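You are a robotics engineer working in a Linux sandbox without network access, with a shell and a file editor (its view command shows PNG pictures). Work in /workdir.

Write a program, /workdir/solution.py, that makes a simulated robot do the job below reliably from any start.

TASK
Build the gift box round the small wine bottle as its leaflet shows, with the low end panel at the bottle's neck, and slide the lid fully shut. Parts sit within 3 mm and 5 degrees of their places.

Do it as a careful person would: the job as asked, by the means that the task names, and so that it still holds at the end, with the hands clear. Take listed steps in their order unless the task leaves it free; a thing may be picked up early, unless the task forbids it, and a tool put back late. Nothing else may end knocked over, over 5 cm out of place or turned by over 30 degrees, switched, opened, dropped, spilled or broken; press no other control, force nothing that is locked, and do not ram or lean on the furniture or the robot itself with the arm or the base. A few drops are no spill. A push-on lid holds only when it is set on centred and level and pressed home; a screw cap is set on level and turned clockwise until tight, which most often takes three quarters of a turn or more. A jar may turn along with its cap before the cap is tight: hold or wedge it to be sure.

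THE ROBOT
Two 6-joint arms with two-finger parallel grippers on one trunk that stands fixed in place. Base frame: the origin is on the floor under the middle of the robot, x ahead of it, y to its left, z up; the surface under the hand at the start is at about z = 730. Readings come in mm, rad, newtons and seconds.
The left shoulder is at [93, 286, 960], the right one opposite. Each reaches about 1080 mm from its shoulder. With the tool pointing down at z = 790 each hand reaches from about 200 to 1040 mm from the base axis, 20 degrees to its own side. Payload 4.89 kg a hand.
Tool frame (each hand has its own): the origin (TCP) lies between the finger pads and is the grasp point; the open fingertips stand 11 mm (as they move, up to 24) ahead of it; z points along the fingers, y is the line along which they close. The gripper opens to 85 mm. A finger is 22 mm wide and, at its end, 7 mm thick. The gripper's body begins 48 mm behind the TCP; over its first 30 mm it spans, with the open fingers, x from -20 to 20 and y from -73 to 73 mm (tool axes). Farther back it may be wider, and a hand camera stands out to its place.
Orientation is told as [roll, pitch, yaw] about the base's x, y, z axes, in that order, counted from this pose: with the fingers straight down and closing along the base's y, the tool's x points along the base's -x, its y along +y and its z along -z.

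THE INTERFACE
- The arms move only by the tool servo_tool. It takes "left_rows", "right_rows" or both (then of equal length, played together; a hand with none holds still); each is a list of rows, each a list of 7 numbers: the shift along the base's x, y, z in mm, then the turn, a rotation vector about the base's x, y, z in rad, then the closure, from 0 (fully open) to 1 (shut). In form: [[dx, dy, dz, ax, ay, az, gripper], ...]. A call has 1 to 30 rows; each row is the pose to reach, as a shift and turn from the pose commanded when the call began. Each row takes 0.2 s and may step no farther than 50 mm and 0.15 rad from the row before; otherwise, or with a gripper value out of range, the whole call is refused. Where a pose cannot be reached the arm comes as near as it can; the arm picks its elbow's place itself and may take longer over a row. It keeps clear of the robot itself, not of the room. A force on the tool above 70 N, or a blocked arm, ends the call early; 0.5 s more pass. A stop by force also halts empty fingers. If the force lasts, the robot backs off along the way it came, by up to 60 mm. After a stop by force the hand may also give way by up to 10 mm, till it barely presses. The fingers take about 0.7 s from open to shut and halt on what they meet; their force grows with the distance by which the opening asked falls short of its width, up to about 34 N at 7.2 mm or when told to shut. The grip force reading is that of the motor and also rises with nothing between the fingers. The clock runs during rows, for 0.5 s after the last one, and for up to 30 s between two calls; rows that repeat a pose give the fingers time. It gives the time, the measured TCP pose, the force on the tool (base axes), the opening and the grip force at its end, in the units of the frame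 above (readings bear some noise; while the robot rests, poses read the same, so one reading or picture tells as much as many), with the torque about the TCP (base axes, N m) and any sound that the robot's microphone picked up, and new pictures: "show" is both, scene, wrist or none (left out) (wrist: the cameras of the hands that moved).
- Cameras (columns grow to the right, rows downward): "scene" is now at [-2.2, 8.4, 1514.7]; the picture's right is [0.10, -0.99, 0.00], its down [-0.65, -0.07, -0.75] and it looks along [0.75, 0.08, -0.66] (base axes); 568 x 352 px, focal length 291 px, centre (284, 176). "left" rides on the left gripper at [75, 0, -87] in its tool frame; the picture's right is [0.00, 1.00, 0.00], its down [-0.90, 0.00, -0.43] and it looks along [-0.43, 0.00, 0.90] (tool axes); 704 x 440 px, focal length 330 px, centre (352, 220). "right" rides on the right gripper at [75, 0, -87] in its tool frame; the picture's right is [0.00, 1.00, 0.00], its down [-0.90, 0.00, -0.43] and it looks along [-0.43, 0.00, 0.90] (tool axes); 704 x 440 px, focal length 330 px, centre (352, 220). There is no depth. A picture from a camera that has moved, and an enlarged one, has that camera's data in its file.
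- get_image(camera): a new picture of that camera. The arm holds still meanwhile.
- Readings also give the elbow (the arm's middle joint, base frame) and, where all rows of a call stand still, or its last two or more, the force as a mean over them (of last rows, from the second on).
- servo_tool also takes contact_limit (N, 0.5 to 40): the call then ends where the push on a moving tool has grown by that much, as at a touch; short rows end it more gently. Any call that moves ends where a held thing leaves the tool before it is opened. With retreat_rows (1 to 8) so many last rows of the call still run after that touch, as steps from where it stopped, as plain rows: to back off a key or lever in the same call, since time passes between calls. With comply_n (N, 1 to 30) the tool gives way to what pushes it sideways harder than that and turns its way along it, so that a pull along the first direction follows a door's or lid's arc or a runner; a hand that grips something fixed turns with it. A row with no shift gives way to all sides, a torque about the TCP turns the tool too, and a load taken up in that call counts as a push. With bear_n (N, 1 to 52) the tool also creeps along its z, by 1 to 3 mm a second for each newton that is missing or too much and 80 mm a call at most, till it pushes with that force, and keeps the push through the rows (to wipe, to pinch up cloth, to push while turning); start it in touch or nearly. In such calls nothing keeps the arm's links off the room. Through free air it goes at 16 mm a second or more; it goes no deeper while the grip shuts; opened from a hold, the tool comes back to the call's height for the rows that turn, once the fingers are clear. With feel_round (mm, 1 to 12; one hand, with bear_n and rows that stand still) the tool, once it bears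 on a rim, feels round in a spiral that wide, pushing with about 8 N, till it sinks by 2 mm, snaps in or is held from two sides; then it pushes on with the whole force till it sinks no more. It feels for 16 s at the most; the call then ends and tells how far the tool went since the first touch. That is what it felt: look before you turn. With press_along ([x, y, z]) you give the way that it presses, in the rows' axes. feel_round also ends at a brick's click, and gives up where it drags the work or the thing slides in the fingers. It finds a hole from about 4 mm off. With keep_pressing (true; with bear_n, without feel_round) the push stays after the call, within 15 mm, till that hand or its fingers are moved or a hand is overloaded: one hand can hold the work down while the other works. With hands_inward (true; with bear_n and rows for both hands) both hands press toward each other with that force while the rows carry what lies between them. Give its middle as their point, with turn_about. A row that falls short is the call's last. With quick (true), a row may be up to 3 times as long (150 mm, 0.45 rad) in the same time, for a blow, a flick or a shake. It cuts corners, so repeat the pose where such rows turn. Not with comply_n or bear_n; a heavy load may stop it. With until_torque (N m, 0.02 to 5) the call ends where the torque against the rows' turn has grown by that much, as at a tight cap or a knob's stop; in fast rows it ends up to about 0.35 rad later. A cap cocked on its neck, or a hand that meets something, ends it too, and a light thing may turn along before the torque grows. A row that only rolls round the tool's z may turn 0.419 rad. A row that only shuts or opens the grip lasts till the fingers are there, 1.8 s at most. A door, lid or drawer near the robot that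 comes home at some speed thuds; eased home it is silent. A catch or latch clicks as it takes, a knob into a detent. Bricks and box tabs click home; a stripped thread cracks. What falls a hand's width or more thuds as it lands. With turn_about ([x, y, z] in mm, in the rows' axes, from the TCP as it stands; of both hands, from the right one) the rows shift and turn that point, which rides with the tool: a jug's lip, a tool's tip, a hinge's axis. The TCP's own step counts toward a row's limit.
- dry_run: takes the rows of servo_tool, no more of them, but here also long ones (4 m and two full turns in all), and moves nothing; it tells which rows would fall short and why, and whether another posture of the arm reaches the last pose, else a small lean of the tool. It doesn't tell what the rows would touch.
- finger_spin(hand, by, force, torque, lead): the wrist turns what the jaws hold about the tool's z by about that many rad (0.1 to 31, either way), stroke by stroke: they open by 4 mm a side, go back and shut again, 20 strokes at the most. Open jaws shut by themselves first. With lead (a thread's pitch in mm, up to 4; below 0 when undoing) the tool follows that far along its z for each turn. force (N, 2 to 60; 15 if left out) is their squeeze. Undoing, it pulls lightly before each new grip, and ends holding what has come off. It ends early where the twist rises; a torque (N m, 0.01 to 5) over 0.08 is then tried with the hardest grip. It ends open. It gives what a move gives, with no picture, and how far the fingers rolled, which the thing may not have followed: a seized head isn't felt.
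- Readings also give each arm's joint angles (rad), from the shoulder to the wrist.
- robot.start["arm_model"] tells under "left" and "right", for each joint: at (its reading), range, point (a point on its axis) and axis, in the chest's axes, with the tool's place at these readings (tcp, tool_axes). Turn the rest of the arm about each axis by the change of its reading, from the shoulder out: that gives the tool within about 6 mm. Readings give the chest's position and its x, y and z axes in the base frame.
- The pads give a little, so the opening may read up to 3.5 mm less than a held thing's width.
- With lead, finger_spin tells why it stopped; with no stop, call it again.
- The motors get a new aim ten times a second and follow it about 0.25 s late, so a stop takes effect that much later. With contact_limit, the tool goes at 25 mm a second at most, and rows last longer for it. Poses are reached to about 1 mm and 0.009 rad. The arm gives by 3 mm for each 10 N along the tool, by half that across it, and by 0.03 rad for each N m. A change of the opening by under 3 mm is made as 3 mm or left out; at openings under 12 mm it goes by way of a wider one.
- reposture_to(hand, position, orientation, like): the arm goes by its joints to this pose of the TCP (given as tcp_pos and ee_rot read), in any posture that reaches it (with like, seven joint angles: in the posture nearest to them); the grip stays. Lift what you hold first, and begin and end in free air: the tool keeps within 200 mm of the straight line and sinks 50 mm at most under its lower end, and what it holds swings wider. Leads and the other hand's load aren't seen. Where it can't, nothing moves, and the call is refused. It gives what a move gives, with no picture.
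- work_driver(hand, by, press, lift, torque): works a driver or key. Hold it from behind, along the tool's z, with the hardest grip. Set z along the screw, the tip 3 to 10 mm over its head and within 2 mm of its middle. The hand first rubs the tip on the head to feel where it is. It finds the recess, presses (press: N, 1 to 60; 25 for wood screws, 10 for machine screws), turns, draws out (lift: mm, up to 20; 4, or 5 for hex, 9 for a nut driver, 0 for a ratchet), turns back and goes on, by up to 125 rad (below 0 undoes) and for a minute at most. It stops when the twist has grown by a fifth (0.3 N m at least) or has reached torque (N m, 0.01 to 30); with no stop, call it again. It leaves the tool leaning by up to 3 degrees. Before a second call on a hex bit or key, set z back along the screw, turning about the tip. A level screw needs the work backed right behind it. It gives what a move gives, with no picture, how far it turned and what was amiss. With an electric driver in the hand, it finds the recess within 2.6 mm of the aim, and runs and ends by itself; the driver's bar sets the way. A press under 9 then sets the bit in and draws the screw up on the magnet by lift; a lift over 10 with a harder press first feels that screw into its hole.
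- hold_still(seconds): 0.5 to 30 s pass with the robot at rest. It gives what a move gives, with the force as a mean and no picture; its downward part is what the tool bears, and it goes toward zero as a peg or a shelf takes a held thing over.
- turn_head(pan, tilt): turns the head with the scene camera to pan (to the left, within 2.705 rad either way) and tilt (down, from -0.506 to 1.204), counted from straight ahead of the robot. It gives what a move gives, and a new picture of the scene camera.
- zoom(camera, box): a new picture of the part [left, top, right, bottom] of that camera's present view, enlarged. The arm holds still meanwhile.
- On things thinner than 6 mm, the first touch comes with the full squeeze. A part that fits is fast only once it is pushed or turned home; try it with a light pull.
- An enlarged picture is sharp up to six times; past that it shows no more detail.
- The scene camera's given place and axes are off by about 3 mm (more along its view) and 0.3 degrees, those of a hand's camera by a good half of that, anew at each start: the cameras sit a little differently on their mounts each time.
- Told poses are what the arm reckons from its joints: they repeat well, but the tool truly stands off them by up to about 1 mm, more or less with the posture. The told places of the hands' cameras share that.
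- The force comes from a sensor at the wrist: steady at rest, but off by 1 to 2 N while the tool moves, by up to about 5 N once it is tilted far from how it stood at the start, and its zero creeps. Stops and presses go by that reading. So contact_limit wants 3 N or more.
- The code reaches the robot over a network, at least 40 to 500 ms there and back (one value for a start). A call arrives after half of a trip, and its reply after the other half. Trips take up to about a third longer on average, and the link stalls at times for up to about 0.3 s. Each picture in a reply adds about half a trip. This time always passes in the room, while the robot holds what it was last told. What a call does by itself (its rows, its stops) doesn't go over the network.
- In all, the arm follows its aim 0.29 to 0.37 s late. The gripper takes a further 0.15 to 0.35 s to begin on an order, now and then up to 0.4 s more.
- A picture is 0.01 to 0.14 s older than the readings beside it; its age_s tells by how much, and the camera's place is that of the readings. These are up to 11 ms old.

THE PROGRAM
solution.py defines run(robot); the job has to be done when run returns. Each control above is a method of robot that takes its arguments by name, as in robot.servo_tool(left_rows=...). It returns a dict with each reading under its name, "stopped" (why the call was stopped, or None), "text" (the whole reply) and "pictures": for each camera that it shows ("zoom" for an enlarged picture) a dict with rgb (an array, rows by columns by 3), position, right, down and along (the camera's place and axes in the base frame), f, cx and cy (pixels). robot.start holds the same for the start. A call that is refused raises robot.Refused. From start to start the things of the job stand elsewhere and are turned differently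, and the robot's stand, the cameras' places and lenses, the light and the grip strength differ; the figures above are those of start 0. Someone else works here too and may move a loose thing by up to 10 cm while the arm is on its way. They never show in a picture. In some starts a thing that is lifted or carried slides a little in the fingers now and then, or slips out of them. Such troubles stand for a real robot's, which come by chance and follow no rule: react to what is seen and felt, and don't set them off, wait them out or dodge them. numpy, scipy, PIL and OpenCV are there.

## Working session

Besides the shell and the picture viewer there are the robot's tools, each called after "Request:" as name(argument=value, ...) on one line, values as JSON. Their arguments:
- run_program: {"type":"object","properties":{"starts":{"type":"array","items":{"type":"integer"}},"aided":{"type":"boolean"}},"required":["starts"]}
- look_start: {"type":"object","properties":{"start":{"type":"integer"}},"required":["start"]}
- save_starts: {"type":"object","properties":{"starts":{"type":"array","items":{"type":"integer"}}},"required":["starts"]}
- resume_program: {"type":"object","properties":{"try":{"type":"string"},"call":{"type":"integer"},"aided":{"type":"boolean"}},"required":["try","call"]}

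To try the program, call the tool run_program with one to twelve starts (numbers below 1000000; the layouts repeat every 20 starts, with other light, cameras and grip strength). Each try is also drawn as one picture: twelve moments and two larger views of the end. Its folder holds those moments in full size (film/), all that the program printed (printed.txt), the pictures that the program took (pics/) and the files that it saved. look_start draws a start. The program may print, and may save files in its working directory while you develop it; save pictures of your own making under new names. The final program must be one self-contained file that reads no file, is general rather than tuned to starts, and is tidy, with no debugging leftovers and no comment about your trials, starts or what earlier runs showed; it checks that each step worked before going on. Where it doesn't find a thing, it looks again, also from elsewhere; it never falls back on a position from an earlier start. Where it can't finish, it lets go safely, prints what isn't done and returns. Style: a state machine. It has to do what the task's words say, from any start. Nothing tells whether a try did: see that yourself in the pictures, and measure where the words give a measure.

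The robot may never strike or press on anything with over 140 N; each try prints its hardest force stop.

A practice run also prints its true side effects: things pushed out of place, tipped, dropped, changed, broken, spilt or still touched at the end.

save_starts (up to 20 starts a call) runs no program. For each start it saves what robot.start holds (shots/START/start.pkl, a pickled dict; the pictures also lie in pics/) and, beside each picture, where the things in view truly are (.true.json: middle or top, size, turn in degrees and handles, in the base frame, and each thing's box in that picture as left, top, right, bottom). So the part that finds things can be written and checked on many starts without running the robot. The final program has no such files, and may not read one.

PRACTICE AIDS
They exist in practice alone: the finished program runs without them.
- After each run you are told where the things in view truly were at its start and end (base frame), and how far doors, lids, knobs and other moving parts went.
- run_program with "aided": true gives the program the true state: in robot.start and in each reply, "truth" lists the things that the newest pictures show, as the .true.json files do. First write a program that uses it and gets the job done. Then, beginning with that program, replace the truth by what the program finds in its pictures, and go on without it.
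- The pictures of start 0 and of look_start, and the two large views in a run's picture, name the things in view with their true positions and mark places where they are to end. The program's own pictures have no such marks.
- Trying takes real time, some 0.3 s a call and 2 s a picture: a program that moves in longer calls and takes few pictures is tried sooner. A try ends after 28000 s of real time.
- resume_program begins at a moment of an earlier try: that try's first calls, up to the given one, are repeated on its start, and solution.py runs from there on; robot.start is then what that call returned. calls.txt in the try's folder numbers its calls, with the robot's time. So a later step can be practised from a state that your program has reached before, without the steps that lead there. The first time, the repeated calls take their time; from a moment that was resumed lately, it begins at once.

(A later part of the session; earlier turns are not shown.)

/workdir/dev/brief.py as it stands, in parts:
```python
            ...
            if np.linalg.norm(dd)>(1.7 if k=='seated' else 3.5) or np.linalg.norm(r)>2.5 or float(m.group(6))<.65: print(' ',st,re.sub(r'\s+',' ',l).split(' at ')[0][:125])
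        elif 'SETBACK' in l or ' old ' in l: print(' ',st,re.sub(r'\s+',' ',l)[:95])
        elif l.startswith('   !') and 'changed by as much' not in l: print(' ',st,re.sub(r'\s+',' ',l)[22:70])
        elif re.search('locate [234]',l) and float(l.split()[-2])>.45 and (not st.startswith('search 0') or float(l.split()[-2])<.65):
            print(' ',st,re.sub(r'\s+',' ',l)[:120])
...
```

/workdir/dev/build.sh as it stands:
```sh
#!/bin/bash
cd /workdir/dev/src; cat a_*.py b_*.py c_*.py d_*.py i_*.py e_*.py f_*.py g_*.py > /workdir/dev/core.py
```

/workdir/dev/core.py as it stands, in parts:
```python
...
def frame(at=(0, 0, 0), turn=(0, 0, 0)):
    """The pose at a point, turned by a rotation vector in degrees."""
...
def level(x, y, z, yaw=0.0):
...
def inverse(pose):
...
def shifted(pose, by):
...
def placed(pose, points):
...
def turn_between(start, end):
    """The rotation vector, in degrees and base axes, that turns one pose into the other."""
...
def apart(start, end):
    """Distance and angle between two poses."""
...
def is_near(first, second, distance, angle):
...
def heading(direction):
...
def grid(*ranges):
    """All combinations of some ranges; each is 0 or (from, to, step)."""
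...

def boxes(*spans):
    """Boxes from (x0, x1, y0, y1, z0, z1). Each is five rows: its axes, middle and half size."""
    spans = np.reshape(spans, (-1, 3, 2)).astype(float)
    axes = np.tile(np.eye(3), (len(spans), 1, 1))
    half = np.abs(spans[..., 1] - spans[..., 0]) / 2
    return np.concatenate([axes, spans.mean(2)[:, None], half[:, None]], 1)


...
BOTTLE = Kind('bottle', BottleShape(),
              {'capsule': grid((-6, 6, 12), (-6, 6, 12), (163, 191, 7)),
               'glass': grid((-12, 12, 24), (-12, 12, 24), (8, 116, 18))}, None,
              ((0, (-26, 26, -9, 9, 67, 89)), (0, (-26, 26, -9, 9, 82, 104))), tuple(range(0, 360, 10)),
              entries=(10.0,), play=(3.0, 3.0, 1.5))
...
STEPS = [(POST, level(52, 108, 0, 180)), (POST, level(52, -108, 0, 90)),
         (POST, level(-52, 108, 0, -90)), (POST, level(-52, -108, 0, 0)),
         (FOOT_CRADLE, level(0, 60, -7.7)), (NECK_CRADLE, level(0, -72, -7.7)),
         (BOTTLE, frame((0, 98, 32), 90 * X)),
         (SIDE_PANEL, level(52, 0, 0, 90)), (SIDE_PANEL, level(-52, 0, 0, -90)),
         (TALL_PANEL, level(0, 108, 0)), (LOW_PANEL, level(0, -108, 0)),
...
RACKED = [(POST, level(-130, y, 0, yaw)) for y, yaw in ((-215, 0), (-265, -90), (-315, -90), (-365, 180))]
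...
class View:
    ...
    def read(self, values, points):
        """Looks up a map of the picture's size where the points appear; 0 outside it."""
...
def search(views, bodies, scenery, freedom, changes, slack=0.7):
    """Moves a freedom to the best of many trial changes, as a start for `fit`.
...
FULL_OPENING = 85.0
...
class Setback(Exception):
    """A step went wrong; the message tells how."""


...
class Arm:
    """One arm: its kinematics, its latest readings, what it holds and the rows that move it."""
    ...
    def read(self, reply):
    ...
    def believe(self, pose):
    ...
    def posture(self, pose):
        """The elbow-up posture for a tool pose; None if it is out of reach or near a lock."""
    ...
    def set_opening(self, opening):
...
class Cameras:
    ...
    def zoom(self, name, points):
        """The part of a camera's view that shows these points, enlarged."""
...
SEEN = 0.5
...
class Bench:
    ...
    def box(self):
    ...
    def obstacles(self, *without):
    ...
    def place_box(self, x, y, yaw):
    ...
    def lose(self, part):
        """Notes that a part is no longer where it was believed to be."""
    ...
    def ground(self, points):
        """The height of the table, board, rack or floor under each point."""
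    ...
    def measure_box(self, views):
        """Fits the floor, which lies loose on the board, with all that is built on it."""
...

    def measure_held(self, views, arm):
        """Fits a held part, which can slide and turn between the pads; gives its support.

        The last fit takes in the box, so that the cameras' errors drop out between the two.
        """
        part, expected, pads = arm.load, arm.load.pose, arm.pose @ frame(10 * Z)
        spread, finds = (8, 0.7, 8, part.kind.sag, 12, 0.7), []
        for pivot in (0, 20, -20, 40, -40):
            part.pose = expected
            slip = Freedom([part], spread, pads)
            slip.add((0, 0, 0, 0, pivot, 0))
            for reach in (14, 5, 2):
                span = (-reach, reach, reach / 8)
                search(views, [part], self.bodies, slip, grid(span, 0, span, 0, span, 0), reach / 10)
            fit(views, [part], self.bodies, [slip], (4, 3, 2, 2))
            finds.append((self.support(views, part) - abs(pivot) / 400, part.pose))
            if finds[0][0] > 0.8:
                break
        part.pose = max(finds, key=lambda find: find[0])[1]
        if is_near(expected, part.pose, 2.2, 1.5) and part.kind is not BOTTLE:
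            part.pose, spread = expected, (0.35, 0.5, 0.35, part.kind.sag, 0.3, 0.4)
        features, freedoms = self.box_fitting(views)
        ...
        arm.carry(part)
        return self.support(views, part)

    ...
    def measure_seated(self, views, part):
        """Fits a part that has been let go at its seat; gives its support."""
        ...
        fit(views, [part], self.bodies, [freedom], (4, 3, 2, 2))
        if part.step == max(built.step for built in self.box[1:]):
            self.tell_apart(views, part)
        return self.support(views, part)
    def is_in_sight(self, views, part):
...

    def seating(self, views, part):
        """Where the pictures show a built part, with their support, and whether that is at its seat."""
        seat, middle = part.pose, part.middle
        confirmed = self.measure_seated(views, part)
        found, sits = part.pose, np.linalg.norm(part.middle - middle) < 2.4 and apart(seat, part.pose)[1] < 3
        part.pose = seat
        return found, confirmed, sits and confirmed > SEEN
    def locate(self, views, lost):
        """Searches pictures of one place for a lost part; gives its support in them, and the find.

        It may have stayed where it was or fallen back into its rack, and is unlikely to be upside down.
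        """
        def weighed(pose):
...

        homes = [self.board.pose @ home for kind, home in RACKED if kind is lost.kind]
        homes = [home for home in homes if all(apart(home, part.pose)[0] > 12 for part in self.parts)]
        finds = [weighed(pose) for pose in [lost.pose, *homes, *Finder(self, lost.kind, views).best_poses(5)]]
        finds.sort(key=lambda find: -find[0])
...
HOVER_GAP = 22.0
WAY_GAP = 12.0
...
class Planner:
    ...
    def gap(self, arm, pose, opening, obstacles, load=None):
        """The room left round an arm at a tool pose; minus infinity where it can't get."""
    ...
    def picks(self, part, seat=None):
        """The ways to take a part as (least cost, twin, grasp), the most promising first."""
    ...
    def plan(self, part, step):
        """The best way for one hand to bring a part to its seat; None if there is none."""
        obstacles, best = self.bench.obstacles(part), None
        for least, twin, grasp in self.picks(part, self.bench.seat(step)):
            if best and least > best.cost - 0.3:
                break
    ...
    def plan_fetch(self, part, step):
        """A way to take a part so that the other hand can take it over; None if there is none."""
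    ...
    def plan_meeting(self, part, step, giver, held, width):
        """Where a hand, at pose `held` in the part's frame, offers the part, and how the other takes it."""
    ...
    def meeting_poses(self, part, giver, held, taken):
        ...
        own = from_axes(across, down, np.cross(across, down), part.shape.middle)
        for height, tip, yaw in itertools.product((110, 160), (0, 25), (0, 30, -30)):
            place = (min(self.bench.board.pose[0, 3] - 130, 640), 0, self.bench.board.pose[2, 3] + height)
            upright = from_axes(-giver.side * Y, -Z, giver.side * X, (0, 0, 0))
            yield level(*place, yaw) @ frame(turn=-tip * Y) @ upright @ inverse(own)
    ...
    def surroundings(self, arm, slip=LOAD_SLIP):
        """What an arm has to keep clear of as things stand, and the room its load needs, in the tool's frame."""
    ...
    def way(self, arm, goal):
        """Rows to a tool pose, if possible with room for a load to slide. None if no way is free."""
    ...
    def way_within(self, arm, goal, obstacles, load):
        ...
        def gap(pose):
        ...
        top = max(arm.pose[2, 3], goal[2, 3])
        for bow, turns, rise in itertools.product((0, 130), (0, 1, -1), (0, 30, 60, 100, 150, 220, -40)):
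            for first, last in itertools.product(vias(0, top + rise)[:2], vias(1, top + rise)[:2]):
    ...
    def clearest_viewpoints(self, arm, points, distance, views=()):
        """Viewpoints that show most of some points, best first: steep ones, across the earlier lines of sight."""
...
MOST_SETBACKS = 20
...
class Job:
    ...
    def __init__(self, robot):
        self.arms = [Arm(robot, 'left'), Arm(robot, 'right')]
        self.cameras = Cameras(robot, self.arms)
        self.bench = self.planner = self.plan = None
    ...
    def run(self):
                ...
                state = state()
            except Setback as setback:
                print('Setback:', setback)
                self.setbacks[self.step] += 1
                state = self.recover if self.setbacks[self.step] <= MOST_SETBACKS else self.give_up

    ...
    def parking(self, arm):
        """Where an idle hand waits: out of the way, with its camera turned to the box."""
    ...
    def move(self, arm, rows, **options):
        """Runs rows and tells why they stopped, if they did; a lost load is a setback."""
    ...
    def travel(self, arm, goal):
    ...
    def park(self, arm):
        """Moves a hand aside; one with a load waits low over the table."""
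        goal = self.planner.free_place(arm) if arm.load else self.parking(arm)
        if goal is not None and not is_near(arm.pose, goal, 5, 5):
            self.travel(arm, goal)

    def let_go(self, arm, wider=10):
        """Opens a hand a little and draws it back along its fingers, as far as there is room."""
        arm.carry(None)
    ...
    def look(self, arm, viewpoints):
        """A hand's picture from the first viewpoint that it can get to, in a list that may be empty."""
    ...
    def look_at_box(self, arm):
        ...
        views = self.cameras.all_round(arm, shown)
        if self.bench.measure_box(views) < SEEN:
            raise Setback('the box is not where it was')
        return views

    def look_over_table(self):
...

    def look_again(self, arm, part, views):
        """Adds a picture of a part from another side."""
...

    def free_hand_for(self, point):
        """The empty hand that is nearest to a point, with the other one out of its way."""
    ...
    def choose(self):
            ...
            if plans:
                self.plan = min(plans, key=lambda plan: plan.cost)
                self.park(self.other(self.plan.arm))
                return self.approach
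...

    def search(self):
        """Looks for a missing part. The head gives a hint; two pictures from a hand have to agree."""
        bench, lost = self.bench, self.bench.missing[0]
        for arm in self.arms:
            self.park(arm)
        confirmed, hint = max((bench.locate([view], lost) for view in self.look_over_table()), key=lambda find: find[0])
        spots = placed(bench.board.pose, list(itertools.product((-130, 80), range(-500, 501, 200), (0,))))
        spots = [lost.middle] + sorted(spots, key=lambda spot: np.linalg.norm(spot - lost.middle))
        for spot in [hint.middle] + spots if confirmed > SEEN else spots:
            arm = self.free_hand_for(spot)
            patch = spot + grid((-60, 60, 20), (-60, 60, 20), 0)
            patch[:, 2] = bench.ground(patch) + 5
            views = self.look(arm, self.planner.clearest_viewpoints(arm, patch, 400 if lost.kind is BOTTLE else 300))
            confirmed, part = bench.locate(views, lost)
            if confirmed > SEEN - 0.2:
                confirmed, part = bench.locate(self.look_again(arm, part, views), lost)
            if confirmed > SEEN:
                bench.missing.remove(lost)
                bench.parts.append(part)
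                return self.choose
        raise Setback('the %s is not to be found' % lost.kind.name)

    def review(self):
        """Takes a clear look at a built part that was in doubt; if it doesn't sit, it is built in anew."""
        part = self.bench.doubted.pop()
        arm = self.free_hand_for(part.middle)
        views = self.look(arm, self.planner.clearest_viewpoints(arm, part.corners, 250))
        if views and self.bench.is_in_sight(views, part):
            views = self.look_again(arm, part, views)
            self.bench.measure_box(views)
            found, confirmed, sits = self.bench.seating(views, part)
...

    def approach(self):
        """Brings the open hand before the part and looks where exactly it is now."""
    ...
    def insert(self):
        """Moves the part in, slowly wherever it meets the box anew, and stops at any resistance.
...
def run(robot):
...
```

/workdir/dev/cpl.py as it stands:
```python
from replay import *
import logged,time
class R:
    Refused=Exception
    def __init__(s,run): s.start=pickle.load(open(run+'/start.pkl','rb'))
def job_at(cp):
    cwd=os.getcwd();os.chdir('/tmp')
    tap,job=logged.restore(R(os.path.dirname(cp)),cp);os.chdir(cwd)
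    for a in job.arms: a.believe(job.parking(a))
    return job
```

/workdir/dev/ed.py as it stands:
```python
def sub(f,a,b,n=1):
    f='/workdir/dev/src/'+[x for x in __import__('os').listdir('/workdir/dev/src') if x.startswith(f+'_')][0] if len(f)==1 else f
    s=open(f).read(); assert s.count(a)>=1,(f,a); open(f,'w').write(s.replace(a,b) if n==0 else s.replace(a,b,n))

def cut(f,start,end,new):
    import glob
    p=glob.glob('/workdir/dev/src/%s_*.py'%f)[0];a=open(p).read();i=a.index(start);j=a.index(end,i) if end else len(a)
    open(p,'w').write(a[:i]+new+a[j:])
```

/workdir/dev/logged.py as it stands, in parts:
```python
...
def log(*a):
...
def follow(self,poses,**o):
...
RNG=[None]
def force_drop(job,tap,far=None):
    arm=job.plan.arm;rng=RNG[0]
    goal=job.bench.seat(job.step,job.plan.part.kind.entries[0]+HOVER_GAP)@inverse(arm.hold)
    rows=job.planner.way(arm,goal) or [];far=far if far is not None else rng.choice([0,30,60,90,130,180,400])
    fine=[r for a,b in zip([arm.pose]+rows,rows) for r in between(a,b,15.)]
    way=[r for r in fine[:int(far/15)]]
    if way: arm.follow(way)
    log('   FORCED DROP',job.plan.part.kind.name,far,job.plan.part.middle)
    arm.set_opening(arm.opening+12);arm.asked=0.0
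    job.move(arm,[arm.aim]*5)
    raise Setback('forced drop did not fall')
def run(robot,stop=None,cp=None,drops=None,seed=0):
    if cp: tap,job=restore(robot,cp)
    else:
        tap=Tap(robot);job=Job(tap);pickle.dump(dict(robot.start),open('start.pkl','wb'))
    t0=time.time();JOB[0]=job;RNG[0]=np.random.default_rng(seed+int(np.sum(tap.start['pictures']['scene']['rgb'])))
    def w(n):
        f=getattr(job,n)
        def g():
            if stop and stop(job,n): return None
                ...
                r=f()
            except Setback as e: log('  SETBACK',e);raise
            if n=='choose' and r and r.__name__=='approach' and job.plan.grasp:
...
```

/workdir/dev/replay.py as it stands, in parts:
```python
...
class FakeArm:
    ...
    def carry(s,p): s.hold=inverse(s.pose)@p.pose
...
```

```bash
cd /workdir/dev; export OMP_NUM_THREADS=1; cat > /tmp/e.py <<'E'
import sys; sys.path.insert(0,'/workdir/dev')
from ed import *
sub('e',"""        It may have stayed where it was or fallen back into its rack, and is unlikely to be upside down.
""","""        It may have stayed where it was or fallen into its rack or seat, and is unlikely to be upside down.
""")
sub('e',"""        homes = [self.board.pose @ home for kind, home in RACKED if kind is lost.kind]
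""","""        homes = [self.board.pose @ home for kind, home in RACKED if kind is lost.kind]
        homes += [self.floor.pose @ seat for kind, seat in STEPS if kind is lost.kind]
""")
sub('e','''    def measure_held(self''','''    def find_box(self, views):
        """Searches far and wide for a box that has been moved; if none is seen, it is left where it was."""
        last = np.append(self.floor.pose[:2, 3], heading(self.floor.pose[:3, 0]))
        for change in sorted(grid((-120, 120, 40), (-120, 120, 40), (-12, 12, 12)), key=np.linalg.norm):
            self.place_box(*(last + change))
            if self.measure_box(views) > 0.7:
                return
        self.place_box(*last)

    def measure_held(self''')
sub('e','''    def seating(self, views, part):
        """Where the pictures show a built part, with their support, and whether that is at its seat."""
        seat, middle = part.pose, part.middle
        confirmed = self.measure_seated(views, part)
        found, sits = part.pose, np.linalg.norm(part.middle - middle) < 2.4 and apart(seat, part.pose)[1] < 3
''','''    def is_newest(self, part):
        return part.step == max(built.step for built in self.box[1:])

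    def seating(self, views, part):
        """Where the pictures show a built part, with their support, and whether that is at its seat.

        The newest part is judged more strictly, since it is easily put right.
        """
        seat, middle = part.pose, part.middle
        distance, angle = (2.2, 3) if self.is_newest(part) else (3.0, 4)
        confirmed = self.measure_seated(views, part)
        found, sits = part.pose, np.linalg.norm(part.middle - middle) < distance and apart(seat, part.pose)[1] < angle
''')
sub('e',"        if part.step == max(built.step for built in self.box[1:]):\n            self.tell_apart","        if self.is_newest(part):\n            self.tell_apart")
sub('b',"(BOTTLE, frame((0, 98, 32), 90 * X))","(BOTTLE, frame((0, 97.5, 32), 90 * X))")
sub('d','''    """A step went wrong; the message tells how."""
''','''    """A step went wrong; the message tells how, and the weight how much it counts towards giving up."""

    def __init__(self, message, weight=1):
        super().__init__(message)
        self.weight = weight
''')
sub('f','''        for height, tip, yaw in itertools.product((110, 160), (0, 25), (0, 30, -30)):
            place = (min(self.bench.board.pose[0, 3] - 130, 640), 0, self.bench.board.pose[2, 3] + height)
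''','''        for x, height, tip, yaw in itertools.product((-135, -185), (45, 75, 110, 160), (0, 25), (0, 30, -30)):
            place = placed(self.bench.board.pose, (x, 0, height))
''')
sub('g','''            except Setback as setback:
                print('Setback:', setback)
                self.setbacks[self.step] += 1
''','''            except (Setback, self.robot.Refused) as setback:
                print('Setback:', setback)
                self.setbacks[self.step] += getattr(setback, 'weight', 1)
''')
sub('g',"""        self.arms = [Arm(robot, 'left'), Arm(robot, 'right')]
""","""        self.robot = robot
        self.arms = [Arm(robot, 'left'), Arm(robot, 'right')]
""")
sub('g','''        if self.bench.measure_box(views) < SEEN:
            raise Setback('the box is not where it was')
''','''        if self.bench.measure_box(views) < SEEN:
            self.bench.find_box(self.look_over_table()[:1])
            raise Setback('the box is not where it was', 3)
''')
cut('g','    def look_again(self','    def free_hand_for','''    def look_around(self, points, distance, count, frame_in=None):
        """Pictures of some points from several sides, enlarged to the points `frame_in` if these are given."""
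        arm, views = self.free_hand_for(points.mean(0)), []
        for _ in range(count):
            for view in self.look(arm, self.planner.clearest_viewpoints(arm, points, distance, views)):
                views.append(view if frame_in is None else self.cameras.zoom(arm.name, frame_in))
        return views

    def hints(self, lost):
        """Where a lost part seems to be: to the head, then to a hand that looks from place to place."""
        bench = self.bench
        finds = sorted((bench.locate([view], lost) for view in self.look_over_table()), key=lambda find: -find[0])
        yield from (part for confirmed, part in finds if confirmed > SEEN)
        spots = placed(bench.board.pose, grid((-130, 80, 210), (-500, 500, 200), 0))
        for spot in [lost.middle] + sorted(spots, key=lambda spot: np.linalg.norm(spot - lost.middle)):
            patch = spot + grid((-60, 60, 20), (-60, 60, 20), 0)
            patch[:, 2] = bench.ground(patch) + 5
            views = self.look_around(patch, 400 if lost.kind is BOTTLE else 300, 2)
            confirmed, part = bench.locate(views + [self.cameras.zoom('scene', padded(patch, 80))], lost)
            if confirmed > SEEN - 0.2:
                yield part

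''')
cut('g','    def search(self):','    def approach','''    def search(self):
        """Looks for a missing part; close pictures from several sides have to bear a hint out."""
        bench, lost = self.bench, self.bench.missing[0]
        for arm in self.arms:
            self.park(arm)
        for hint in self.hints(lost):
            around = np.concatenate([padded([hint.middle], 50), padded(hint.corners, 15)])
            views = self.look_around(hint.corners, 400 if lost.kind is BOTTLE else 270, 3, around)
            confirmed, part = bench.locate(views + [self.cameras.zoom('scene', around)], hint)
            if len(views) > 1 and confirmed > SEEN:
                bench.missing.remove(lost)
                bench.parts.append(part)
                return self.choose
        raise Setback('the %s is not to be found' % lost.kind.name, MOST_SETBACKS // 2)

    def review(self):
        """Takes a clear look at a built part that was in doubt; if it doesn't sit, it is built in anew."""
        part = self.bench.doubted.pop()
        views = self.look_around(part.corners, 250, 2)
        if self.bench.is_in_sight(views, part):
            self.bench.measure_box(views)
            found, confirmed, sits = self.bench.seating(views, part)
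            if not sits:
                part.step, part.pose = None, found
                if confirmed < SEEN:
                    self.bench.lose(part)
                raise Setback('the %s does not sit in its place' % part.kind.name)
        return self.choose

''')
sub('a','''def boxes(*spans)''','''def padded(points, by):
    """The corners of a cube round each point."""
    return (np.asarray(points)[:, None] + grid(*[(-by, by, 2 * by)] * 3)).reshape(-1, 3)


def boxes(*spans)''')
sub('g','''        if goal is not None and not is_near(arm.pose, goal, 5, 5):
            self.travel(arm, goal)
''','''        if goal is not None and not is_near(arm.pose, goal, 5, 5):
            self.travel(arm, goal)
        if not arm.load and arm.asked < FULL_OPENING:
            arm.set_opening(FULL_OPENING)
''')
sub('f','''        obstacles, best = self.bench.obstacles(part), None
        for least, twin, grasp in self.picks(part, self.bench.seat(step)):
''','''        obstacles, best = self.bench.obstacles(part), None
        for least, twin, grasp in self.picks(part, self.bench.seat(step)):
''')
sub('g','''                self.plan = min(plans, key=lambda plan: plan.cost)
''','''                self.plan = min(plans, key=lambda plan: plan.cost + apart(plan.part.pose, self.bench.floor.pose)[0] / 20)
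''')
E
python /tmp/e.py; bash build.sh
cat > t21.py <<'E'
"""how high and how far in front are loads carried"""
from replay import *
import cpl,sys,time
from multiprocessing import Pool
def one(run):
    cps=sorted(glob.glob(run+'/cp*.pkl'),key=lambda f:int(f.split('/cp')[1][:-4]))
    cp=next(c for c in cps if not pickle.load(open(c,'rb'))['missing'])
    job=cpl.job_at(cp);b=job.bench;P=job.planner;out=[]
    for step,(kind,_) in enumerate(STEPS):
        parts=[p for p in b.parts if p.kind is kind and p.step is None]
        plans=[p for p in (P.plan(q,step) for q in parts) if p]
        if not plans:
            part=parts[0];pl=P.plan_fetch(part,step)
            if pl:
                m=P.plan_meeting(part,step,pl.arm,pl.grasp.pose,pl.grasp.width);out.append('F'+str(placed(inverse(b.board.pose)@m[0]@inverse(pl.grasp.pose),part.shape.middle).round().astype(int)))
            else: out.append('none')
        else:
            pl=min(plans,key=lambda plan: plan.cost + apart(plan.part.pose, b.floor.pose)[0] / 20);arm,part=pl.arm,pl.part
            part.pose=part.pose@level(0,0,0,pl.twin);arm.believe(part.pose@pl.grasp.pose);arm.opening=pl.grasp.width;arm.carry(part)
            ob,load=P.surroundings(arm);above=shifted(arm.pose,30*Z)
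            for _ in range(8):
                if P.gap(arm,above,arm.opening,ob,load)<WAY_GAP and arm.posture(shifted(above,10*Z)): above=shifted(above,10*Z)
            arm.believe(above)
            rows=P.way(arm,b.seat(step,kind.entries[0]+HOVER_GAP)@inverse(arm.hold))
            if rows is None: out.append('noway')
            else:
                pts=np.array([placed(inverse(b.board.pose)@r@arm.hold,part.shape.corners) for r in [above]+rows])
                out.append(f'{pts[:,:,2].min(1).max():.0f}/{pts[:,:,0].mean(1).min():.0f}')
            arm.carry(None);arm.opening=85;arm.believe(job.parking(arm))
        part.step,part.pose=step,b.seat(step)
    return run[-10:]+f' K{b.board.pose[0,3]:.0f} '+' '.join(out)
if __name__=='__main__':
    for r in Pool(2).imap(one,sorted(glob.glob('/workdir/runs/028_*'))): print(r,flush=True)
E
time python t21.py
```

```text
28_start40 K835 33/-130 33/-130 33/-130 33/-130 136/-0 31/-155 167/-0 128/0 128/-47 98/-155 128/-60 65/-39
28_start41 K737 33/-130 33/-130 33/-130 33/-130 122/-188 31/-155 167/-0 128/0 128/-47 98/-153 128/-60 65/-39
28_start42 K685 33/-130 33/-130 33/-130 33/-130 126/-147 91/-154 98/0 128/0 128/-47 98/-149 128/-60 65/-39
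28_start43 K735 33/-130 32/-130 33/-130 33/-130 122/-167 31/-155 186/0 128/0 128/-47 98/-153 128/-60 65/-39
28_start44 K785 33/-130 33/-130 33/-130 33/-130 122/-155 91/-154 166/-0 128/0 128/-47 98/-148 128/-60 65/-40
28_start45 K684 33/-130 33/-130 33/-130 33/-130 F[-135    0   45] 131/-115 98/-2 128/0 128/-47 98/-81 128/-60 65/-40
28_start46 K785 33/-130 32/-130 33/-130 33/-130 F[-135    0   45] 131/-115 168/-0 128/0 128/-47 98/-79 128/-60 125/-20
28_start47 K886 133/-130 32/-130 33/-130 33/-130 96/-0 31/-154 128/-60 98/-189 128/-47 98/-153 128/-60 65/-39
28_start49 K786 33/-130 33/-130 33/-130 33/-130 126/-142 91/-154 167/0 128/0 128/-47 98/-148 128/-60 65/-40
28_start51 K684 33/-130 33/-130 33/-130 33/-130 F[-135    0   45] 91/-154 166/-0 128/0 128/-47 98/-149 128/-60 65/-39
28_start54 K784 33/-130 33/-130 33/-130 33/-130 122/-188 131/-115 168/-0 128/0 128/-47 98/-79 128/-60 125/-20
28_start56 K735 33/-130 33/-130 33/-130 33/-130 122/-0 131/-115 168/-0 128/0 128/-47 98/-77 128/-60 125/-20
real	0m50.765s
user	1m36.085s
sys	0m0.324s
```

```bash
cd /workdir/dev; cat > /tmp/e.py <<'E'
import sys; sys.path.insert(0,'/workdir/dev')
from ed import *
sub('f',"(0, 30, 60, 100, 150, 220, -40)","(0, 10, 30, 50, 75, 100, 150, 220, -40)")
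L='/workdir/dev/logged.py'
cut_=open(L).read()
i=cut_.index('def force_drop');j=cut_.index('def run(')
new='''def force_drop(job,tap,far=None):
    arm=job.plan.arm;rng=RNG[0];part=arm.load
    goal=job.bench.seat(job.step,part.kind.entries[0]+HOVER_GAP)@inverse(arm.hold)
    rows=job.planner.way(arm,goal) or [arm.aim];k=max(1,int(len(rows)*rng.uniform(.1,.95)))
    if k>20: arm.follow(rows[:k-5]);rows=rows[k-5:];k=5
    rows=rows[:k+2];cl=1-(arm.opening+9)/85
    R=[[*(p[:3,3]-arm.aim[:3,3]),*np.radians(turn_between(arm.aim,p)),1.0 if i<k-2 else max(cl,0)] for i,p in enumerate(rows+rows[-1:]*3)]
    r=arm.robot.servo_tool(**{arm.name+'_rows':np.array(R).tolist()},show='none');arm.read(r);arm.aim=rows[-1] if not r['stopped'] else arm.pose
    log('   FORCED DROP',part.kind.name,k,placed(inverse(job.bench.board.pose),part.middle))
    arm.asked=0.0
    job.move(arm,[arm.aim]*5)
    raise Setback('forced drop did not fall')
def dropper(count,choices=(0,1,2,3,4,5,7,8,9,10)):
    todo=[]
    def f(job):
        if not todo: todo.append(set(RNG[0].choice(choices,count,replace=False).tolist()))
        if job.step in todo[0]: todo[0].remove(job.step);return True
    return f
'''
open(L,'w').write(cut_[:i]+new+cut_[j:])
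sub(L,"except Setback as e: log('  SETBACK',e);raise","except (Setback,robot.Refused) as e: log('  SETBACK',e);raise")
sub('/workdir/dev/brief.py',"elif 'SETBACK' in l or ' old ' in l:","elif 'SETBACK' in l or ' old ' in l or 'FORCED' in l:")
sub('/workdir/dev/brief.py',"re.search('locate [234]',l) and float(l.split()[-2])>.45 and (not st.startswith('search 0') or float(l.split()[-2])<.65)","re.search('locate [34]',l) and (not st.startswith('search 0') or float(l.split()[-2])<.65)")
E
python /tmp/e.py; bash build.sh
cat > /workdir/solution.py <<'E'
import sys; sys.path.insert(0,'/workdir/dev'); import logged
def run(robot): logged.run(robot, lambda job,n: job.setbacks[job.step]>7, drops=logged.dropper(3))
E
python -c "import core"
```

```text
(no output)
```

Request:
run_program(starts=[100,101,102,103,104,105,106,107])

```text
start 100: the program ran to its end; ended at 1150 s after 501 calls; force stops 0; side effects: none; picture: runs/031_start100/film.png
truly, at the start (base frame, mm): grooved walnut corner post middle [705.0, -95.0, 790.0], turned 0.0 degrees; grooved walnut corner post middle [705.0, -145.0, 790.0], turned -90.0 degrees; grooved walnut corner post middle [705.0, -195.0, 790.0], turned -90.0 degrees; grooved walnut corner post middle [705.0, -245.0, 790.0], turned -180.0 degrees; railed side panel middle [835.0, 420.0, 785.0], turned -90.0 degrees; railed side panel middle [890.0, 420.0, 785.0], turned -90.0 degrees; tall end panel middle [775.0, 356.0, 785.0], turned -90.0 degrees; low end panel middle [775.0, 484.0, 779.0], turned -90.0 degrees; bottle neck cradle middle [720.0, 356.0, 766.0], turned -90.0 degrees; bottle foot cradle middle [952.0, 361.0, 756.0], turned 122.0 degrees; small wine bottle middle [927.0, -319.0, 840.0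], turned -20.0 degrees; small sliding lid middle [815.0, -166.0, 769.0], turned -90.0 degrees; teal kit board middle [820.0, 120.0, 748.0], turned -90.0 degrees; mortised gift box floor middle [835.0, 120.0, 749.0], turned -90.0 degrees
truly, at the end (base frame, mm): grooved walnut corner post middle [887.0, 229.0, 790.0], turned 180.0 degrees; grooved walnut corner post middle [783.0, 13.0, 790.0], turned 0.0 degrees; grooved walnut corner post middle [887.0, 12.0, 790.0], turned 90.0 degrees; grooved walnut corner post middle [783.0, 229.0, 790.0], turned -90.0 degrees; railed side panel middle [882.0, 121.0, 794.0], turned 90.0 degrees; railed side panel middle [788.0, 121.0, 794.0], turned -90.0 degrees; tall end panel middle [835.0, 229.0, 794.0], turned 0.0 degrees; low end panel middle [835.0, 13.0, 788.0], turned 0.0 degrees; bottle neck cradle middle [835.0, 49.0, 767.0], turned 0.0 degrees; small wine bottle middle [835.0, 122.0, 788.0], turned 180.0 degrees; small sliding lid middle [835.0, 115.0, 831.0], turned -90.0 degrees
Setback: the corner post sticks 6 mm before its seat
Setback: the corner post has slipped out of the fingers
Setback: the corner post has slipped out of the fingers
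Setback: the corner post sticks 6 mm before its seat
Setback: the tall end panel has slipped out of the fingers
The gift box is built and its lid is shut.
setbacks [1, 1, 1, 1, 0, 0, 0, 0, 0, 1, 0, 0, 0] real 1327

start 101: the program ran to its end; ended at 1812 s after 785 calls; force stops 0; side effects: gift tall on the floor; picture: runs/031_start101/film.png
truly, at the start (base frame, mm): grooved walnut corner post middle [605.0, -95.0, 790.0], turned 0.0 degrees; grooved walnut corner post middle [605.0, -145.0, 790.0], turned -90.0 degrees; grooved walnut corner post middle [605.0, -195.0, 790.0], turned -90.0 degrees; grooved walnut corner post middle [605.0, -245.0, 790.0], turned -180.0 degrees; railed side panel middle [735.0, 420.0, 785.0], turned -90.0 degrees; railed side panel middle [790.0, 420.0, 785.0], turned -90.0 degrees; tall end panel middle [675.0, 356.0, 785.0], turned -90.0 degrees; low end panel middle [675.0, 484.0, 779.0], turned -90.0 degrees; bottle neck cradle middle [620.0, 356.0, 766.0], turned -90.0 degrees; bottle foot cradle middle [548.0, 511.0, 744.0], turned 97.0 degrees; small wine bottle middle [808.0, -300.0, 840.0], turned 78.0 degrees; small sliding lid middle [715.0, -166.0, 769.0], turned -90.0 degrees; teal kit board middle [720.0, 120.0, 748.0], turned -90.0 degrees; mortised gift box floor middle [735.0, 120.0, 749.0], turned -90.0 degrees; ice pail leaflet middle [989.0, -105.0, 863.0], turned -90.0 degrees
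truly, at the end (base frame, mm): grooved walnut corner post middle [786.0, 228.0, 790.0], turned 180.0 degrees; grooved walnut corner post middle [787.0, 12.0, 790.0], turned 90.0 degrees; grooved walnut corner post middle [682.0, 228.0, 790.0], turned -90.0 degrees; grooved walnut corner post middle [683.0, 12.0, 790.0], turned 1.0 degrees; railed side panel middle [781.0, 120.0, 794.0], turned 90.0 degrees; railed side panel middle [688.0, 120.0, 794.0], turned -90.0 degrees; tall end panel middle [-67.0, 255.0, 27.0], turned 15.0 degrees; low end panel middle [675.0, 484.0, 779.0], turned -90.0 degrees; bottle neck cradle middle [735.0, 48.0, 767.0], turned 0.0 degrees; bottle foot cradle middle [735.0, 180.0, 762.0], turned 0.0 degrees; small wine bottle middle [735.0, 120.0, 788.0], turned 1.0 degrees; small sliding lid middle [715.0, -166.0, 769.0], turned -90.0 degrees; teal kit board middle [720.0, 120.0, 748.0], turned -90.0 degrees; mortised gift box floor middle [734.0, 120.0, 749.0], turned -90.0 degrees; gift box leaflet middle [989.0, 345.0, 863.0], turned -90.0 degrees; ice pail leaflet middle [989.0, -105.0, 863.0], turned -90.0 degrees
Setback: the corner post has slipped out of the fingers
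Setback: the corner post is not where it was
Setback: the corner post is not where it was
Setback: the corner post is not where it was
Setback: the corner post is not where it was
Setback: the neck cradle has slipped out of the fingers
Setback: the tall end panel has slipped out of the fingers
Setback: the tall end panel is not where it was
Setback: the tall end panel is not where it was
Setback: the tall end panel is not where it was
Setback: the tall end panel is not where it was
Setback: no grasp suits the tall end panel
Setback: no grasp suits the tall end panel
Setback: no grasp suits the tall end panel
setbacks [0, 0, 0, 5, 0, 1, 0, 0, 0, 8, 0, 0, 0] real 1940

start 102: the program ran to its end; ended at 996 s after 473 calls; force stops 0; side effects: none; picture: runs/031_start102/film.png
truly, at the start (base frame, mm): grooved walnut corner post middle [555.0, -145.0, 790.0], turned 0.0 degrees; grooved walnut corner post middle [555.0, -195.0, 790.0], turned -90.0 degrees; grooved walnut corner post middle [555.0, -245.0, 790.0], turned -90.0 degrees; grooved walnut corner post middle [555.0, -295.0, 790.0], turned -180.0 degrees; railed side panel middle [686.0, 370.0, 785.0], turned -90.0 degrees; railed side panel middle [741.0, 370.0, 785.0], turned -90.0 degrees; tall end panel middle [625.0, 306.0, 785.0], turned -90.0 degrees; low end panel middle [625.0, 434.0, 779.0], turned -90.0 degrees; bottle neck cradle middle [570.0, 306.0, 766.0], turned -90.0 degrees; bottle foot cradle middle [538.0, 462.0, 756.0], turned -80.0 degrees; small wine bottle middle [711.0, -505.0, 756.0], turned -177.0 degrees; small sliding lid middle [665.0, -216.0, 769.0], turned -90.0 degrees; mortised gift box floor middle [685.0, 70.0, 749.0], turned -90.0 degrees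; ice pail leaflet middle [939.0, -155.0, 863.0], turned -90.0 degrees; teal kit board middle [670.0, 70.0, 748.0], turned -90.0 degrees; gift box leaflet middle [939.0, 295.0, 863.0], turned -90.0 degrees
truly, at the end (base frame, mm): grooved walnut corner post middle [737.0, 178.0, 790.0], turned -180.0 degrees; grooved walnut corner post middle [633.0, 178.0, 790.0], turned -90.0 degrees; grooved walnut corner post middle [737.0, -38.0, 790.0], turned 90.0 degrees; grooved walnut corner post middle [633.0, -38.0, 790.0], turned 0.0 degrees; railed side panel middle [732.0, 70.0, 794.0], turned 90.0 degrees; railed side panel middle [638.0, 70.0, 794.0], turned -90.0 degrees; tall end panel middle [684.0, 178.0, 794.0], turned 0.0 degrees; low end panel middle [685.0, -38.0, 788.0], turned -180.0 degrees; bottle neck cradle middle [685.0, -2.0, 767.0], turned -180.0 degrees; bottle foot cradle middle [685.0, 130.0, 762.0], turned 0.0 degrees; small wine bottle middle [685.0, 71.0, 788.0], turned 180.0 degrees; small sliding lid middle [685.0, 64.0, 831.0], turned -90.0 degrees
Setback: the corner post has slipped out of the fingers
Setback: the corner post has slipped out of the fingers
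Setback: the foot cradle sticks 6 mm before its seat
Setback: the tall end panel has slipped out of the fingers
Setback: the low end panel has slipped out of the fingers
The gift box is built and its lid is shut.
setbacks [0, 1, 0, 1, 1, 0, 0, 0, 0, 1, 1, 0, 0] real 1182

start 103: the program ran to its end; ended at 890 s after 414 calls; force stops 0; side effects: gift neck is still touched; picture: runs/031_start103/film.png
truly, at the start (base frame, mm): grooved walnut corner post middle [605.0, -95.0, 790.0], turned 0.0 degrees; grooved walnut corner post middle [605.0, -145.0, 790.0], turned -90.0 degrees; grooved walnut corner post middle [605.0, -195.0, 790.0], turned -90.0 degrees; grooved walnut corner post middle [605.0, -245.0, 790.0], turned -180.0 degrees; railed side panel middle [736.0, 420.0, 785.0], turned -90.0 degrees; railed side panel middle [791.0, 420.0, 785.0], turned -90.0 degrees; tall end panel middle [675.0, 356.0, 785.0], turned -90.0 degrees; low end panel middle [675.0, 484.0, 779.0], turned -90.0 degrees; bottle neck cradle middle [620.0, 356.0, 766.0], turned -90.0 degrees; bottle foot cradle middle [568.0, 161.0, 756.0], turned -30.0 degrees; small wine bottle middle [804.0, -204.0, 840.0], turned -6.0 degrees; small sliding lid middle [715.0, -166.0, 769.0], turned -90.0 degrees; teal kit board middle [720.0, 120.0, 748.0], turned -90.0 degrees; mortised gift box floor middle [735.0, 120.0, 749.0], turned -90.0 degrees
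truly, at the end (base frame, mm): grooved walnut corner post middle [787.0, 228.0, 790.0], turned -180.0 degrees; grooved walnut corner post middle [787.0, 12.0, 790.0], turned 90.0 degrees; grooved walnut corner post middle [683.0, 228.0, 790.0], turned -90.0 degrees; grooved walnut corner post middle [683.0, 12.0, 790.0], turned -1.0 degrees; railed side panel middle [736.0, 420.0, 785.0], turned -90.0 degrees; railed side panel middle [791.0, 420.0, 785.0], turned -90.0 degrees; tall end panel middle [675.0, 356.0, 785.0], turned -90.0 degrees; low end panel middle [675.0, 484.0, 779.0], turned -90.0 degrees; bottle neck cradle middle [734.0, 44.0, 775.0], turned 0.0 degrees; bottle foot cradle middle [735.0, 180.0, 762.0], turned 0.0 degrees; small wine bottle middle [804.0, -204.0, 840.0], turned -6.0 degrees; small sliding lid middle [715.0, -166.0, 769.0], turned -90.0 degrees; mortised gift box floor middle [735.0, 120.0, 749.0], turned -90.0 degrees; teal kit board middle [720.0, 120.0, 748.0], turned -90.0 degrees; ice pail leaflet middle [989.0, -105.0, 863.0], turned -90.0 degrees; gift box leaflet middle [989.0, 345.0, 863.0], turned -90.0 degrees
Setback: the corner post has slipped out of the fingers
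Setback: the corner post has slipped out of the fingers
Setback: no grasp suits the corner post
Setback: the corner post is not where it was
Setback: the corner post is not where it was
Setback: the corner post is not where it was
Setback: the corner post is not where it was
Setback: the neck cradle sticks 5 mm before its seat
Setback: the neck cradle sticks 6 mm before its seat
Setback: the neck cradle sticks 5 mm before its seat
Setback: the neck cradle sticks 5 mm before its seat
Setback: the neck cradle sticks 5 mm before its seat
Setback: the neck cradle sticks 5 mm before its seat
Setback: the neck cradle sticks 5 mm before its seat
Setback: the neck cradle sticks 5 mm before its seat
setbacks [0, 0, 1, 6, 0, 8, 0, 0, 0, 0, 0, 0, 0] real 1023

start 104: the program ran to its end; ended at 1020 s after 474 calls; force stops 0; side effects: none; picture: runs/031_start104/film.png
truly, at the start (base frame, mm): grooved walnut corner post middle [655.0, -195.0, 790.0], turned 0.0 degrees; grooved walnut corner post middle [655.0, -245.0, 790.0], turned -90.0 degrees; grooved walnut corner post middle [655.0, -295.0, 790.0], turned -90.0 degrees; grooved walnut corner post middle [655.0, -345.0, 790.0], turned -180.0 degrees; railed side panel middle [786.0, 320.0, 785.0], turned -90.0 degrees; railed side panel middle [841.0, 320.0, 785.0], turned -90.0 degrees; tall end panel middle [725.0, 256.0, 785.0], turned -90.0 degrees; low end panel middle [725.0, 384.0, 779.0], turned -90.0 degrees; bottle neck cradle middle [670.0, 256.0, 766.0], turned -90.0 degrees; bottle foot cradle middle [629.0, 113.0, 756.0], turned -58.0 degrees; small wine bottle middle [860.0, -361.0, 840.0], turned 89.0 degrees; small sliding lid middle [765.0, -266.0, 769.0], turned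 -90.0 degrees; teal kit board middle [770.0, 20.0, 748.0], turned -90.0 degrees; mortised gift box floor middle [785.0, 20.0, 749.0], turned -90.0 degrees
truly, at the end (base frame, mm): grooved walnut corner post middle [837.0, 128.0, 790.0], turned -180.0 degrees; grooved walnut corner post middle [837.0, -88.0, 790.0], turned 90.0 degrees; grooved walnut corner post middle [733.0, 128.0, 790.0], turned -90.0 degrees; grooved walnut corner post middle [733.0, -88.0, 790.0], turned 0.0 degrees; railed side panel middle [832.0, 21.0, 794.0], turned 90.0 degrees; railed side panel middle [738.0, 21.0, 794.0], turned -90.0 degrees; tall end panel middle [785.0, 129.0, 794.0], turned 0.0 degrees; low end panel middle [786.0, -88.0, 788.0], turned 0.0 degrees; small wine bottle middle [785.0, 21.0, 788.0], turned -179.0 degrees; small sliding lid middle [785.0, 15.0, 831.0], turned -90.0 degrees
Setback: the corner post has slipped out of the fingers
Setback: the corner post sticks 7 mm before its seat
Setback: the foot cradle has slipped out of the fingers
Setback: the low end panel has slipped out of the fingers
The gift box is built and its lid is shut.
setbacks [1, 0, 0, 1, 1, 0, 0, 0, 0, 0, 1, 0, 0] real 1220

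start 105: the program ran to its end; ended at 783 s after 329 calls; force stops 0; side effects: none; picture: runs/031_start105/film.png
truly, at the start (base frame, mm): grooved walnut corner post middle [555.0, -195.0, 790.0], turned 0.0 degrees; grooved walnut corner post middle [555.0, -245.0, 790.0], turned -90.0 degrees; grooved walnut corner post middle [555.0, -295.0, 790.0], turned -90.0 degrees; grooved walnut corner post middle [555.0, -345.0, 790.0], turned -180.0 degrees; railed side panel middle [686.0, 320.0, 785.0], turned -90.0 degrees; railed side panel middle [741.0, 320.0, 785.0], turned -90.0 degrees; tall end panel middle [625.0, 256.0, 785.0], turned -90.0 degrees; low end panel middle [625.0, 384.0, 779.0], turned -90.0 degrees; bottle neck cradle middle [570.0, 256.0, 766.0], turned -90.0 degrees; bottle foot cradle middle [495.0, 433.0, 734.0], turned 78.0 degrees; small wine bottle middle [682.0, -549.0, 756.0], turned 0.0 degrees; small sliding lid middle [665.0, -266.0, 769.0], turned -90.0 degrees; teal kit board middle [670.0, 20.0, 748.0], turned -90.0 degrees; mortised gift box floor middle [685.0, 20.0, 749.0], turned -90.0 degrees; ice pail leaflet middle [939.0, -205.0, 863.0], turned -90.0 degrees; gift box leaflet middle [939.0, 245.0, 863.0], turned -90.0 degrees
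truly, at the end (base frame, mm): grooved walnut corner post middle [737.0, 128.0, 790.0], turned -179.0 degrees; grooved walnut corner post middle [736.0, -88.0, 790.0], turned 90.0 degrees; grooved walnut corner post middle [632.0, -88.0, 790.0], turned 0.0 degrees; grooved walnut corner post middle [633.0, 128.0, 790.0], turned -90.0 degrees; railed side panel middle [686.0, 320.0, 785.0], turned -90.0 degrees; railed side panel middle [741.0, 320.0, 785.0], turned -90.0 degrees; tall end panel middle [625.0, 256.0, 785.0], turned -90.0 degrees; low end panel middle [625.0, 384.0, 779.0], turned -90.0 degrees; bottle neck cradle middle [570.0, 256.0, 766.0], turned -90.0 degrees; bottle foot cradle middle [495.0, 433.0, 734.0], turned 78.0 degrees; small wine bottle middle [682.0, -549.0, 756.0], turned 0.0 degrees; small sliding lid middle [665.0, -266.0, 769.0], turned -90.0 degrees; teal kit board middle [670.0, 20.0, 748.0], turned -90.0 degrees
Setback: the corner post has slipped out of the fingers
Setback: the corner post sticks 6 mm before its seat
Setback: the corner post has slipped out of the fingers
Setback: the corner post is not where it was
Setback: no grasp suits the corner post
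Setback: no grasp suits the foot cradle
Setback: no grasp suits the foot cradle
Setback: no grasp suits the foot cradle
Setback: no grasp suits the foot cradle
Setback: no grasp suits the foot cradle
Setback: no grasp suits the foot cradle
Setback: no grasp suits the foot cradle
Setback: no grasp suits the foot cradle
setbacks [1, 1, 1, 2, 8, 0, 0, 0, 0, 0, 0, 0, 0] real 899

start 106: the program ran to its end; ended at 1076 s after 494 calls; force stops 0; side effects: none; picture: runs/031_start106/film.png
truly, at the start (base frame, mm): grooved walnut corner post middle [655.0, -295.0, 790.0], turned 0.0 degrees; grooved walnut corner post middle [655.0, -345.0, 790.0], turned -90.0 degrees; grooved walnut corner post middle [655.0, -395.0, 790.0], turned -90.0 degrees; grooved walnut corner post middle [655.0, -445.0, 790.0], turned -180.0 degrees; railed side panel middle [786.0, 220.0, 785.0], turned -90.0 degrees; railed side panel middle [841.0, 220.0, 785.0], turned -90.0 degrees; tall end panel middle [725.0, 156.0, 785.0], turned -90.0 degrees; low end panel middle [725.0, 284.0, 779.0], turned -90.0 degrees; bottle neck cradle middle [670.0, 156.0, 766.0], turned -90.0 degrees; bottle foot cradle middle [622.0, 377.0, 734.0], turned 19.0 degrees; small wine bottle middle [877.0, -497.0, 840.0], turned -54.0 degrees; small sliding lid middle [765.0, -366.0, 769.0], turned -90.0 degrees; teal kit board middle [770.0, -80.0, 748.0], turned -90.0 degrees; ice pail leaflet middle [1039.0, -305.0, 863.0], turned -90.0 degrees; mortised gift box floor middle [785.0, -80.0, 749.0], turned -90.0 degrees
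truly, at the end (base frame, mm): grooved walnut corner post middle [836.0, 27.0, 790.0], turned -180.0 degrees; grooved walnut corner post middle [836.0, -189.0, 790.0], turned 90.0 degrees; grooved walnut corner post middle [733.0, 27.0, 790.0], turned -90.0 degrees; grooved walnut corner post middle [733.0, -189.0, 790.0], turned 0.0 degrees; railed side panel middle [831.0, -81.0, 794.0], turned 90.0 degrees; railed side panel middle [738.0, -81.0, 794.0], turned -90.0 degrees; tall end panel middle [667.0, 45.0, 746.0], turned -12.0 degrees; low end panel middle [725.0, 284.0, 779.0], turned -90.0 degrees; bottle neck cradle middle [784.0, -153.0, 767.0], turned 0.0 degrees; small wine bottle middle [785.0, -81.0, 788.0], turned 180.0 degrees; small sliding lid middle [765.0, -366.0, 769.0], turned -90.0 degrees; teal kit board middle [770.0, -80.0, 748.0], turned -90.0 degrees; mortised gift box floor middle [784.0, -81.0, 749.0], turned -90.0 degrees
Setback: the corner post has slipped out of the fingers
Setback: the corner post has slipped out of the fingers
Setback: the corner post sticks 6 mm before its seat
Setback: the corner post sticks 6 mm before its seat
Setback: the corner post sticks 6 mm before its seat
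Setback: the corner post sticks 6 mm before its seat
Setback: the tall end panel has slipped out of the fingers
Setback: no grasp suits the tall end panel
Setback: no grasp suits the tall end panel
Setback: no grasp suits the tall end panel
Setback: no grasp suits the tall end panel
Setback: no grasp suits the tall end panel
Setback: no grasp suits the tall end panel
Setback: no grasp suits the tall end panel
setbacks [0, 0, 1, 5, 0, 0, 0, 0, 0, 8, 0, 0, 0] real 1230

start 107: the program ran to its end; ended at 841 s after 383 calls; force stops 0; side effects: none; picture: runs/031_start107/film.png
truly, at the start (base frame, mm): grooved walnut corner post middle [755.0, -145.0, 790.0], turned 0.0 degrees; grooved walnut corner post middle [755.0, -195.0, 790.0], turned -90.0 degrees; grooved walnut corner post middle [755.0, -245.0, 790.0], turned -90.0 degrees; grooved walnut corner post middle [755.0, -295.0, 790.0], turned -180.0 degrees; railed side panel middle [886.0, 370.0, 785.0], turned -90.0 degrees; railed side panel middle [941.0, 370.0, 785.0], turned -90.0 degrees; tall end panel middle [825.0, 306.0, 785.0], turned -90.0 degrees; low end panel middle [825.0, 434.0, 779.0], turned -90.0 degrees; bottle neck cradle middle [770.0, 306.0, 766.0], turned -90.0 degrees; small wine bottle middle [993.0, -322.0, 840.0], turned -164.0 degrees; small sliding lid middle [865.0, -216.0, 769.0], turned -90.0 degrees; teal kit board middle [870.0, 70.0, 748.0], turned -90.0 degrees
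truly, at the end (base frame, mm): grooved walnut corner post middle [937.0, -38.0, 790.0], turned 90.0 degrees; grooved walnut corner post middle [937.0, 178.0, 790.0], turned -180.0 degrees; grooved walnut corner post middle [833.0, 178.0, 790.0], turned -90.0 degrees; grooved walnut corner post middle [833.0, -38.0, 790.0], turned 0.0 degrees; railed side panel middle [886.0, 370.0, 785.0], turned -90.0 degrees; railed side panel middle [941.0, 370.0, 785.0], turned -90.0 degrees; tall end panel middle [825.0, 306.0, 785.0], turned -90.0 degrees; low end panel middle [825.0, 434.0, 779.0], turned -90.0 degrees; bottle neck cradle middle [770.0, 306.0, 766.0], turned -90.0 degrees; small wine bottle middle [993.0, -322.0, 840.0], turned -164.0 degrees; small sliding lid middle [865.0, -216.0, 769.0], turned -90.0 degrees; teal kit board middle [870.0, 70.0, 748.0], turned -90.0 degrees; mortised gift box floor middle [885.0, 70.0, 749.0], turned -90.0 degrees; gift box leaflet middle [1139.0, 295.0, 863.0], turned -90.0 degrees
Setback: the corner post has slipped out of the fingers
Setback: the corner post sticks 6 mm before its seat
Setback: the corner post sticks 6 mm before its seat
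Setback: the corner post has slipped out of the fingers
Setback: the foot cradle is not where it was
Setback: no grasp suits the foot cradle
Setback: no grasp suits the foot cradle
Setback: the foot cradle is not where it was
Setback: the foot cradle is not where it was
Setback: the fingers have missed the foot cradle
Setback: the fingers have missed the foot cradle
Setback: the fingers have missed the foot cradle
setbacks [1, 0, 2, 1, 8, 0, 0, 0, 0, 0, 0, 0, 0] real 966
```

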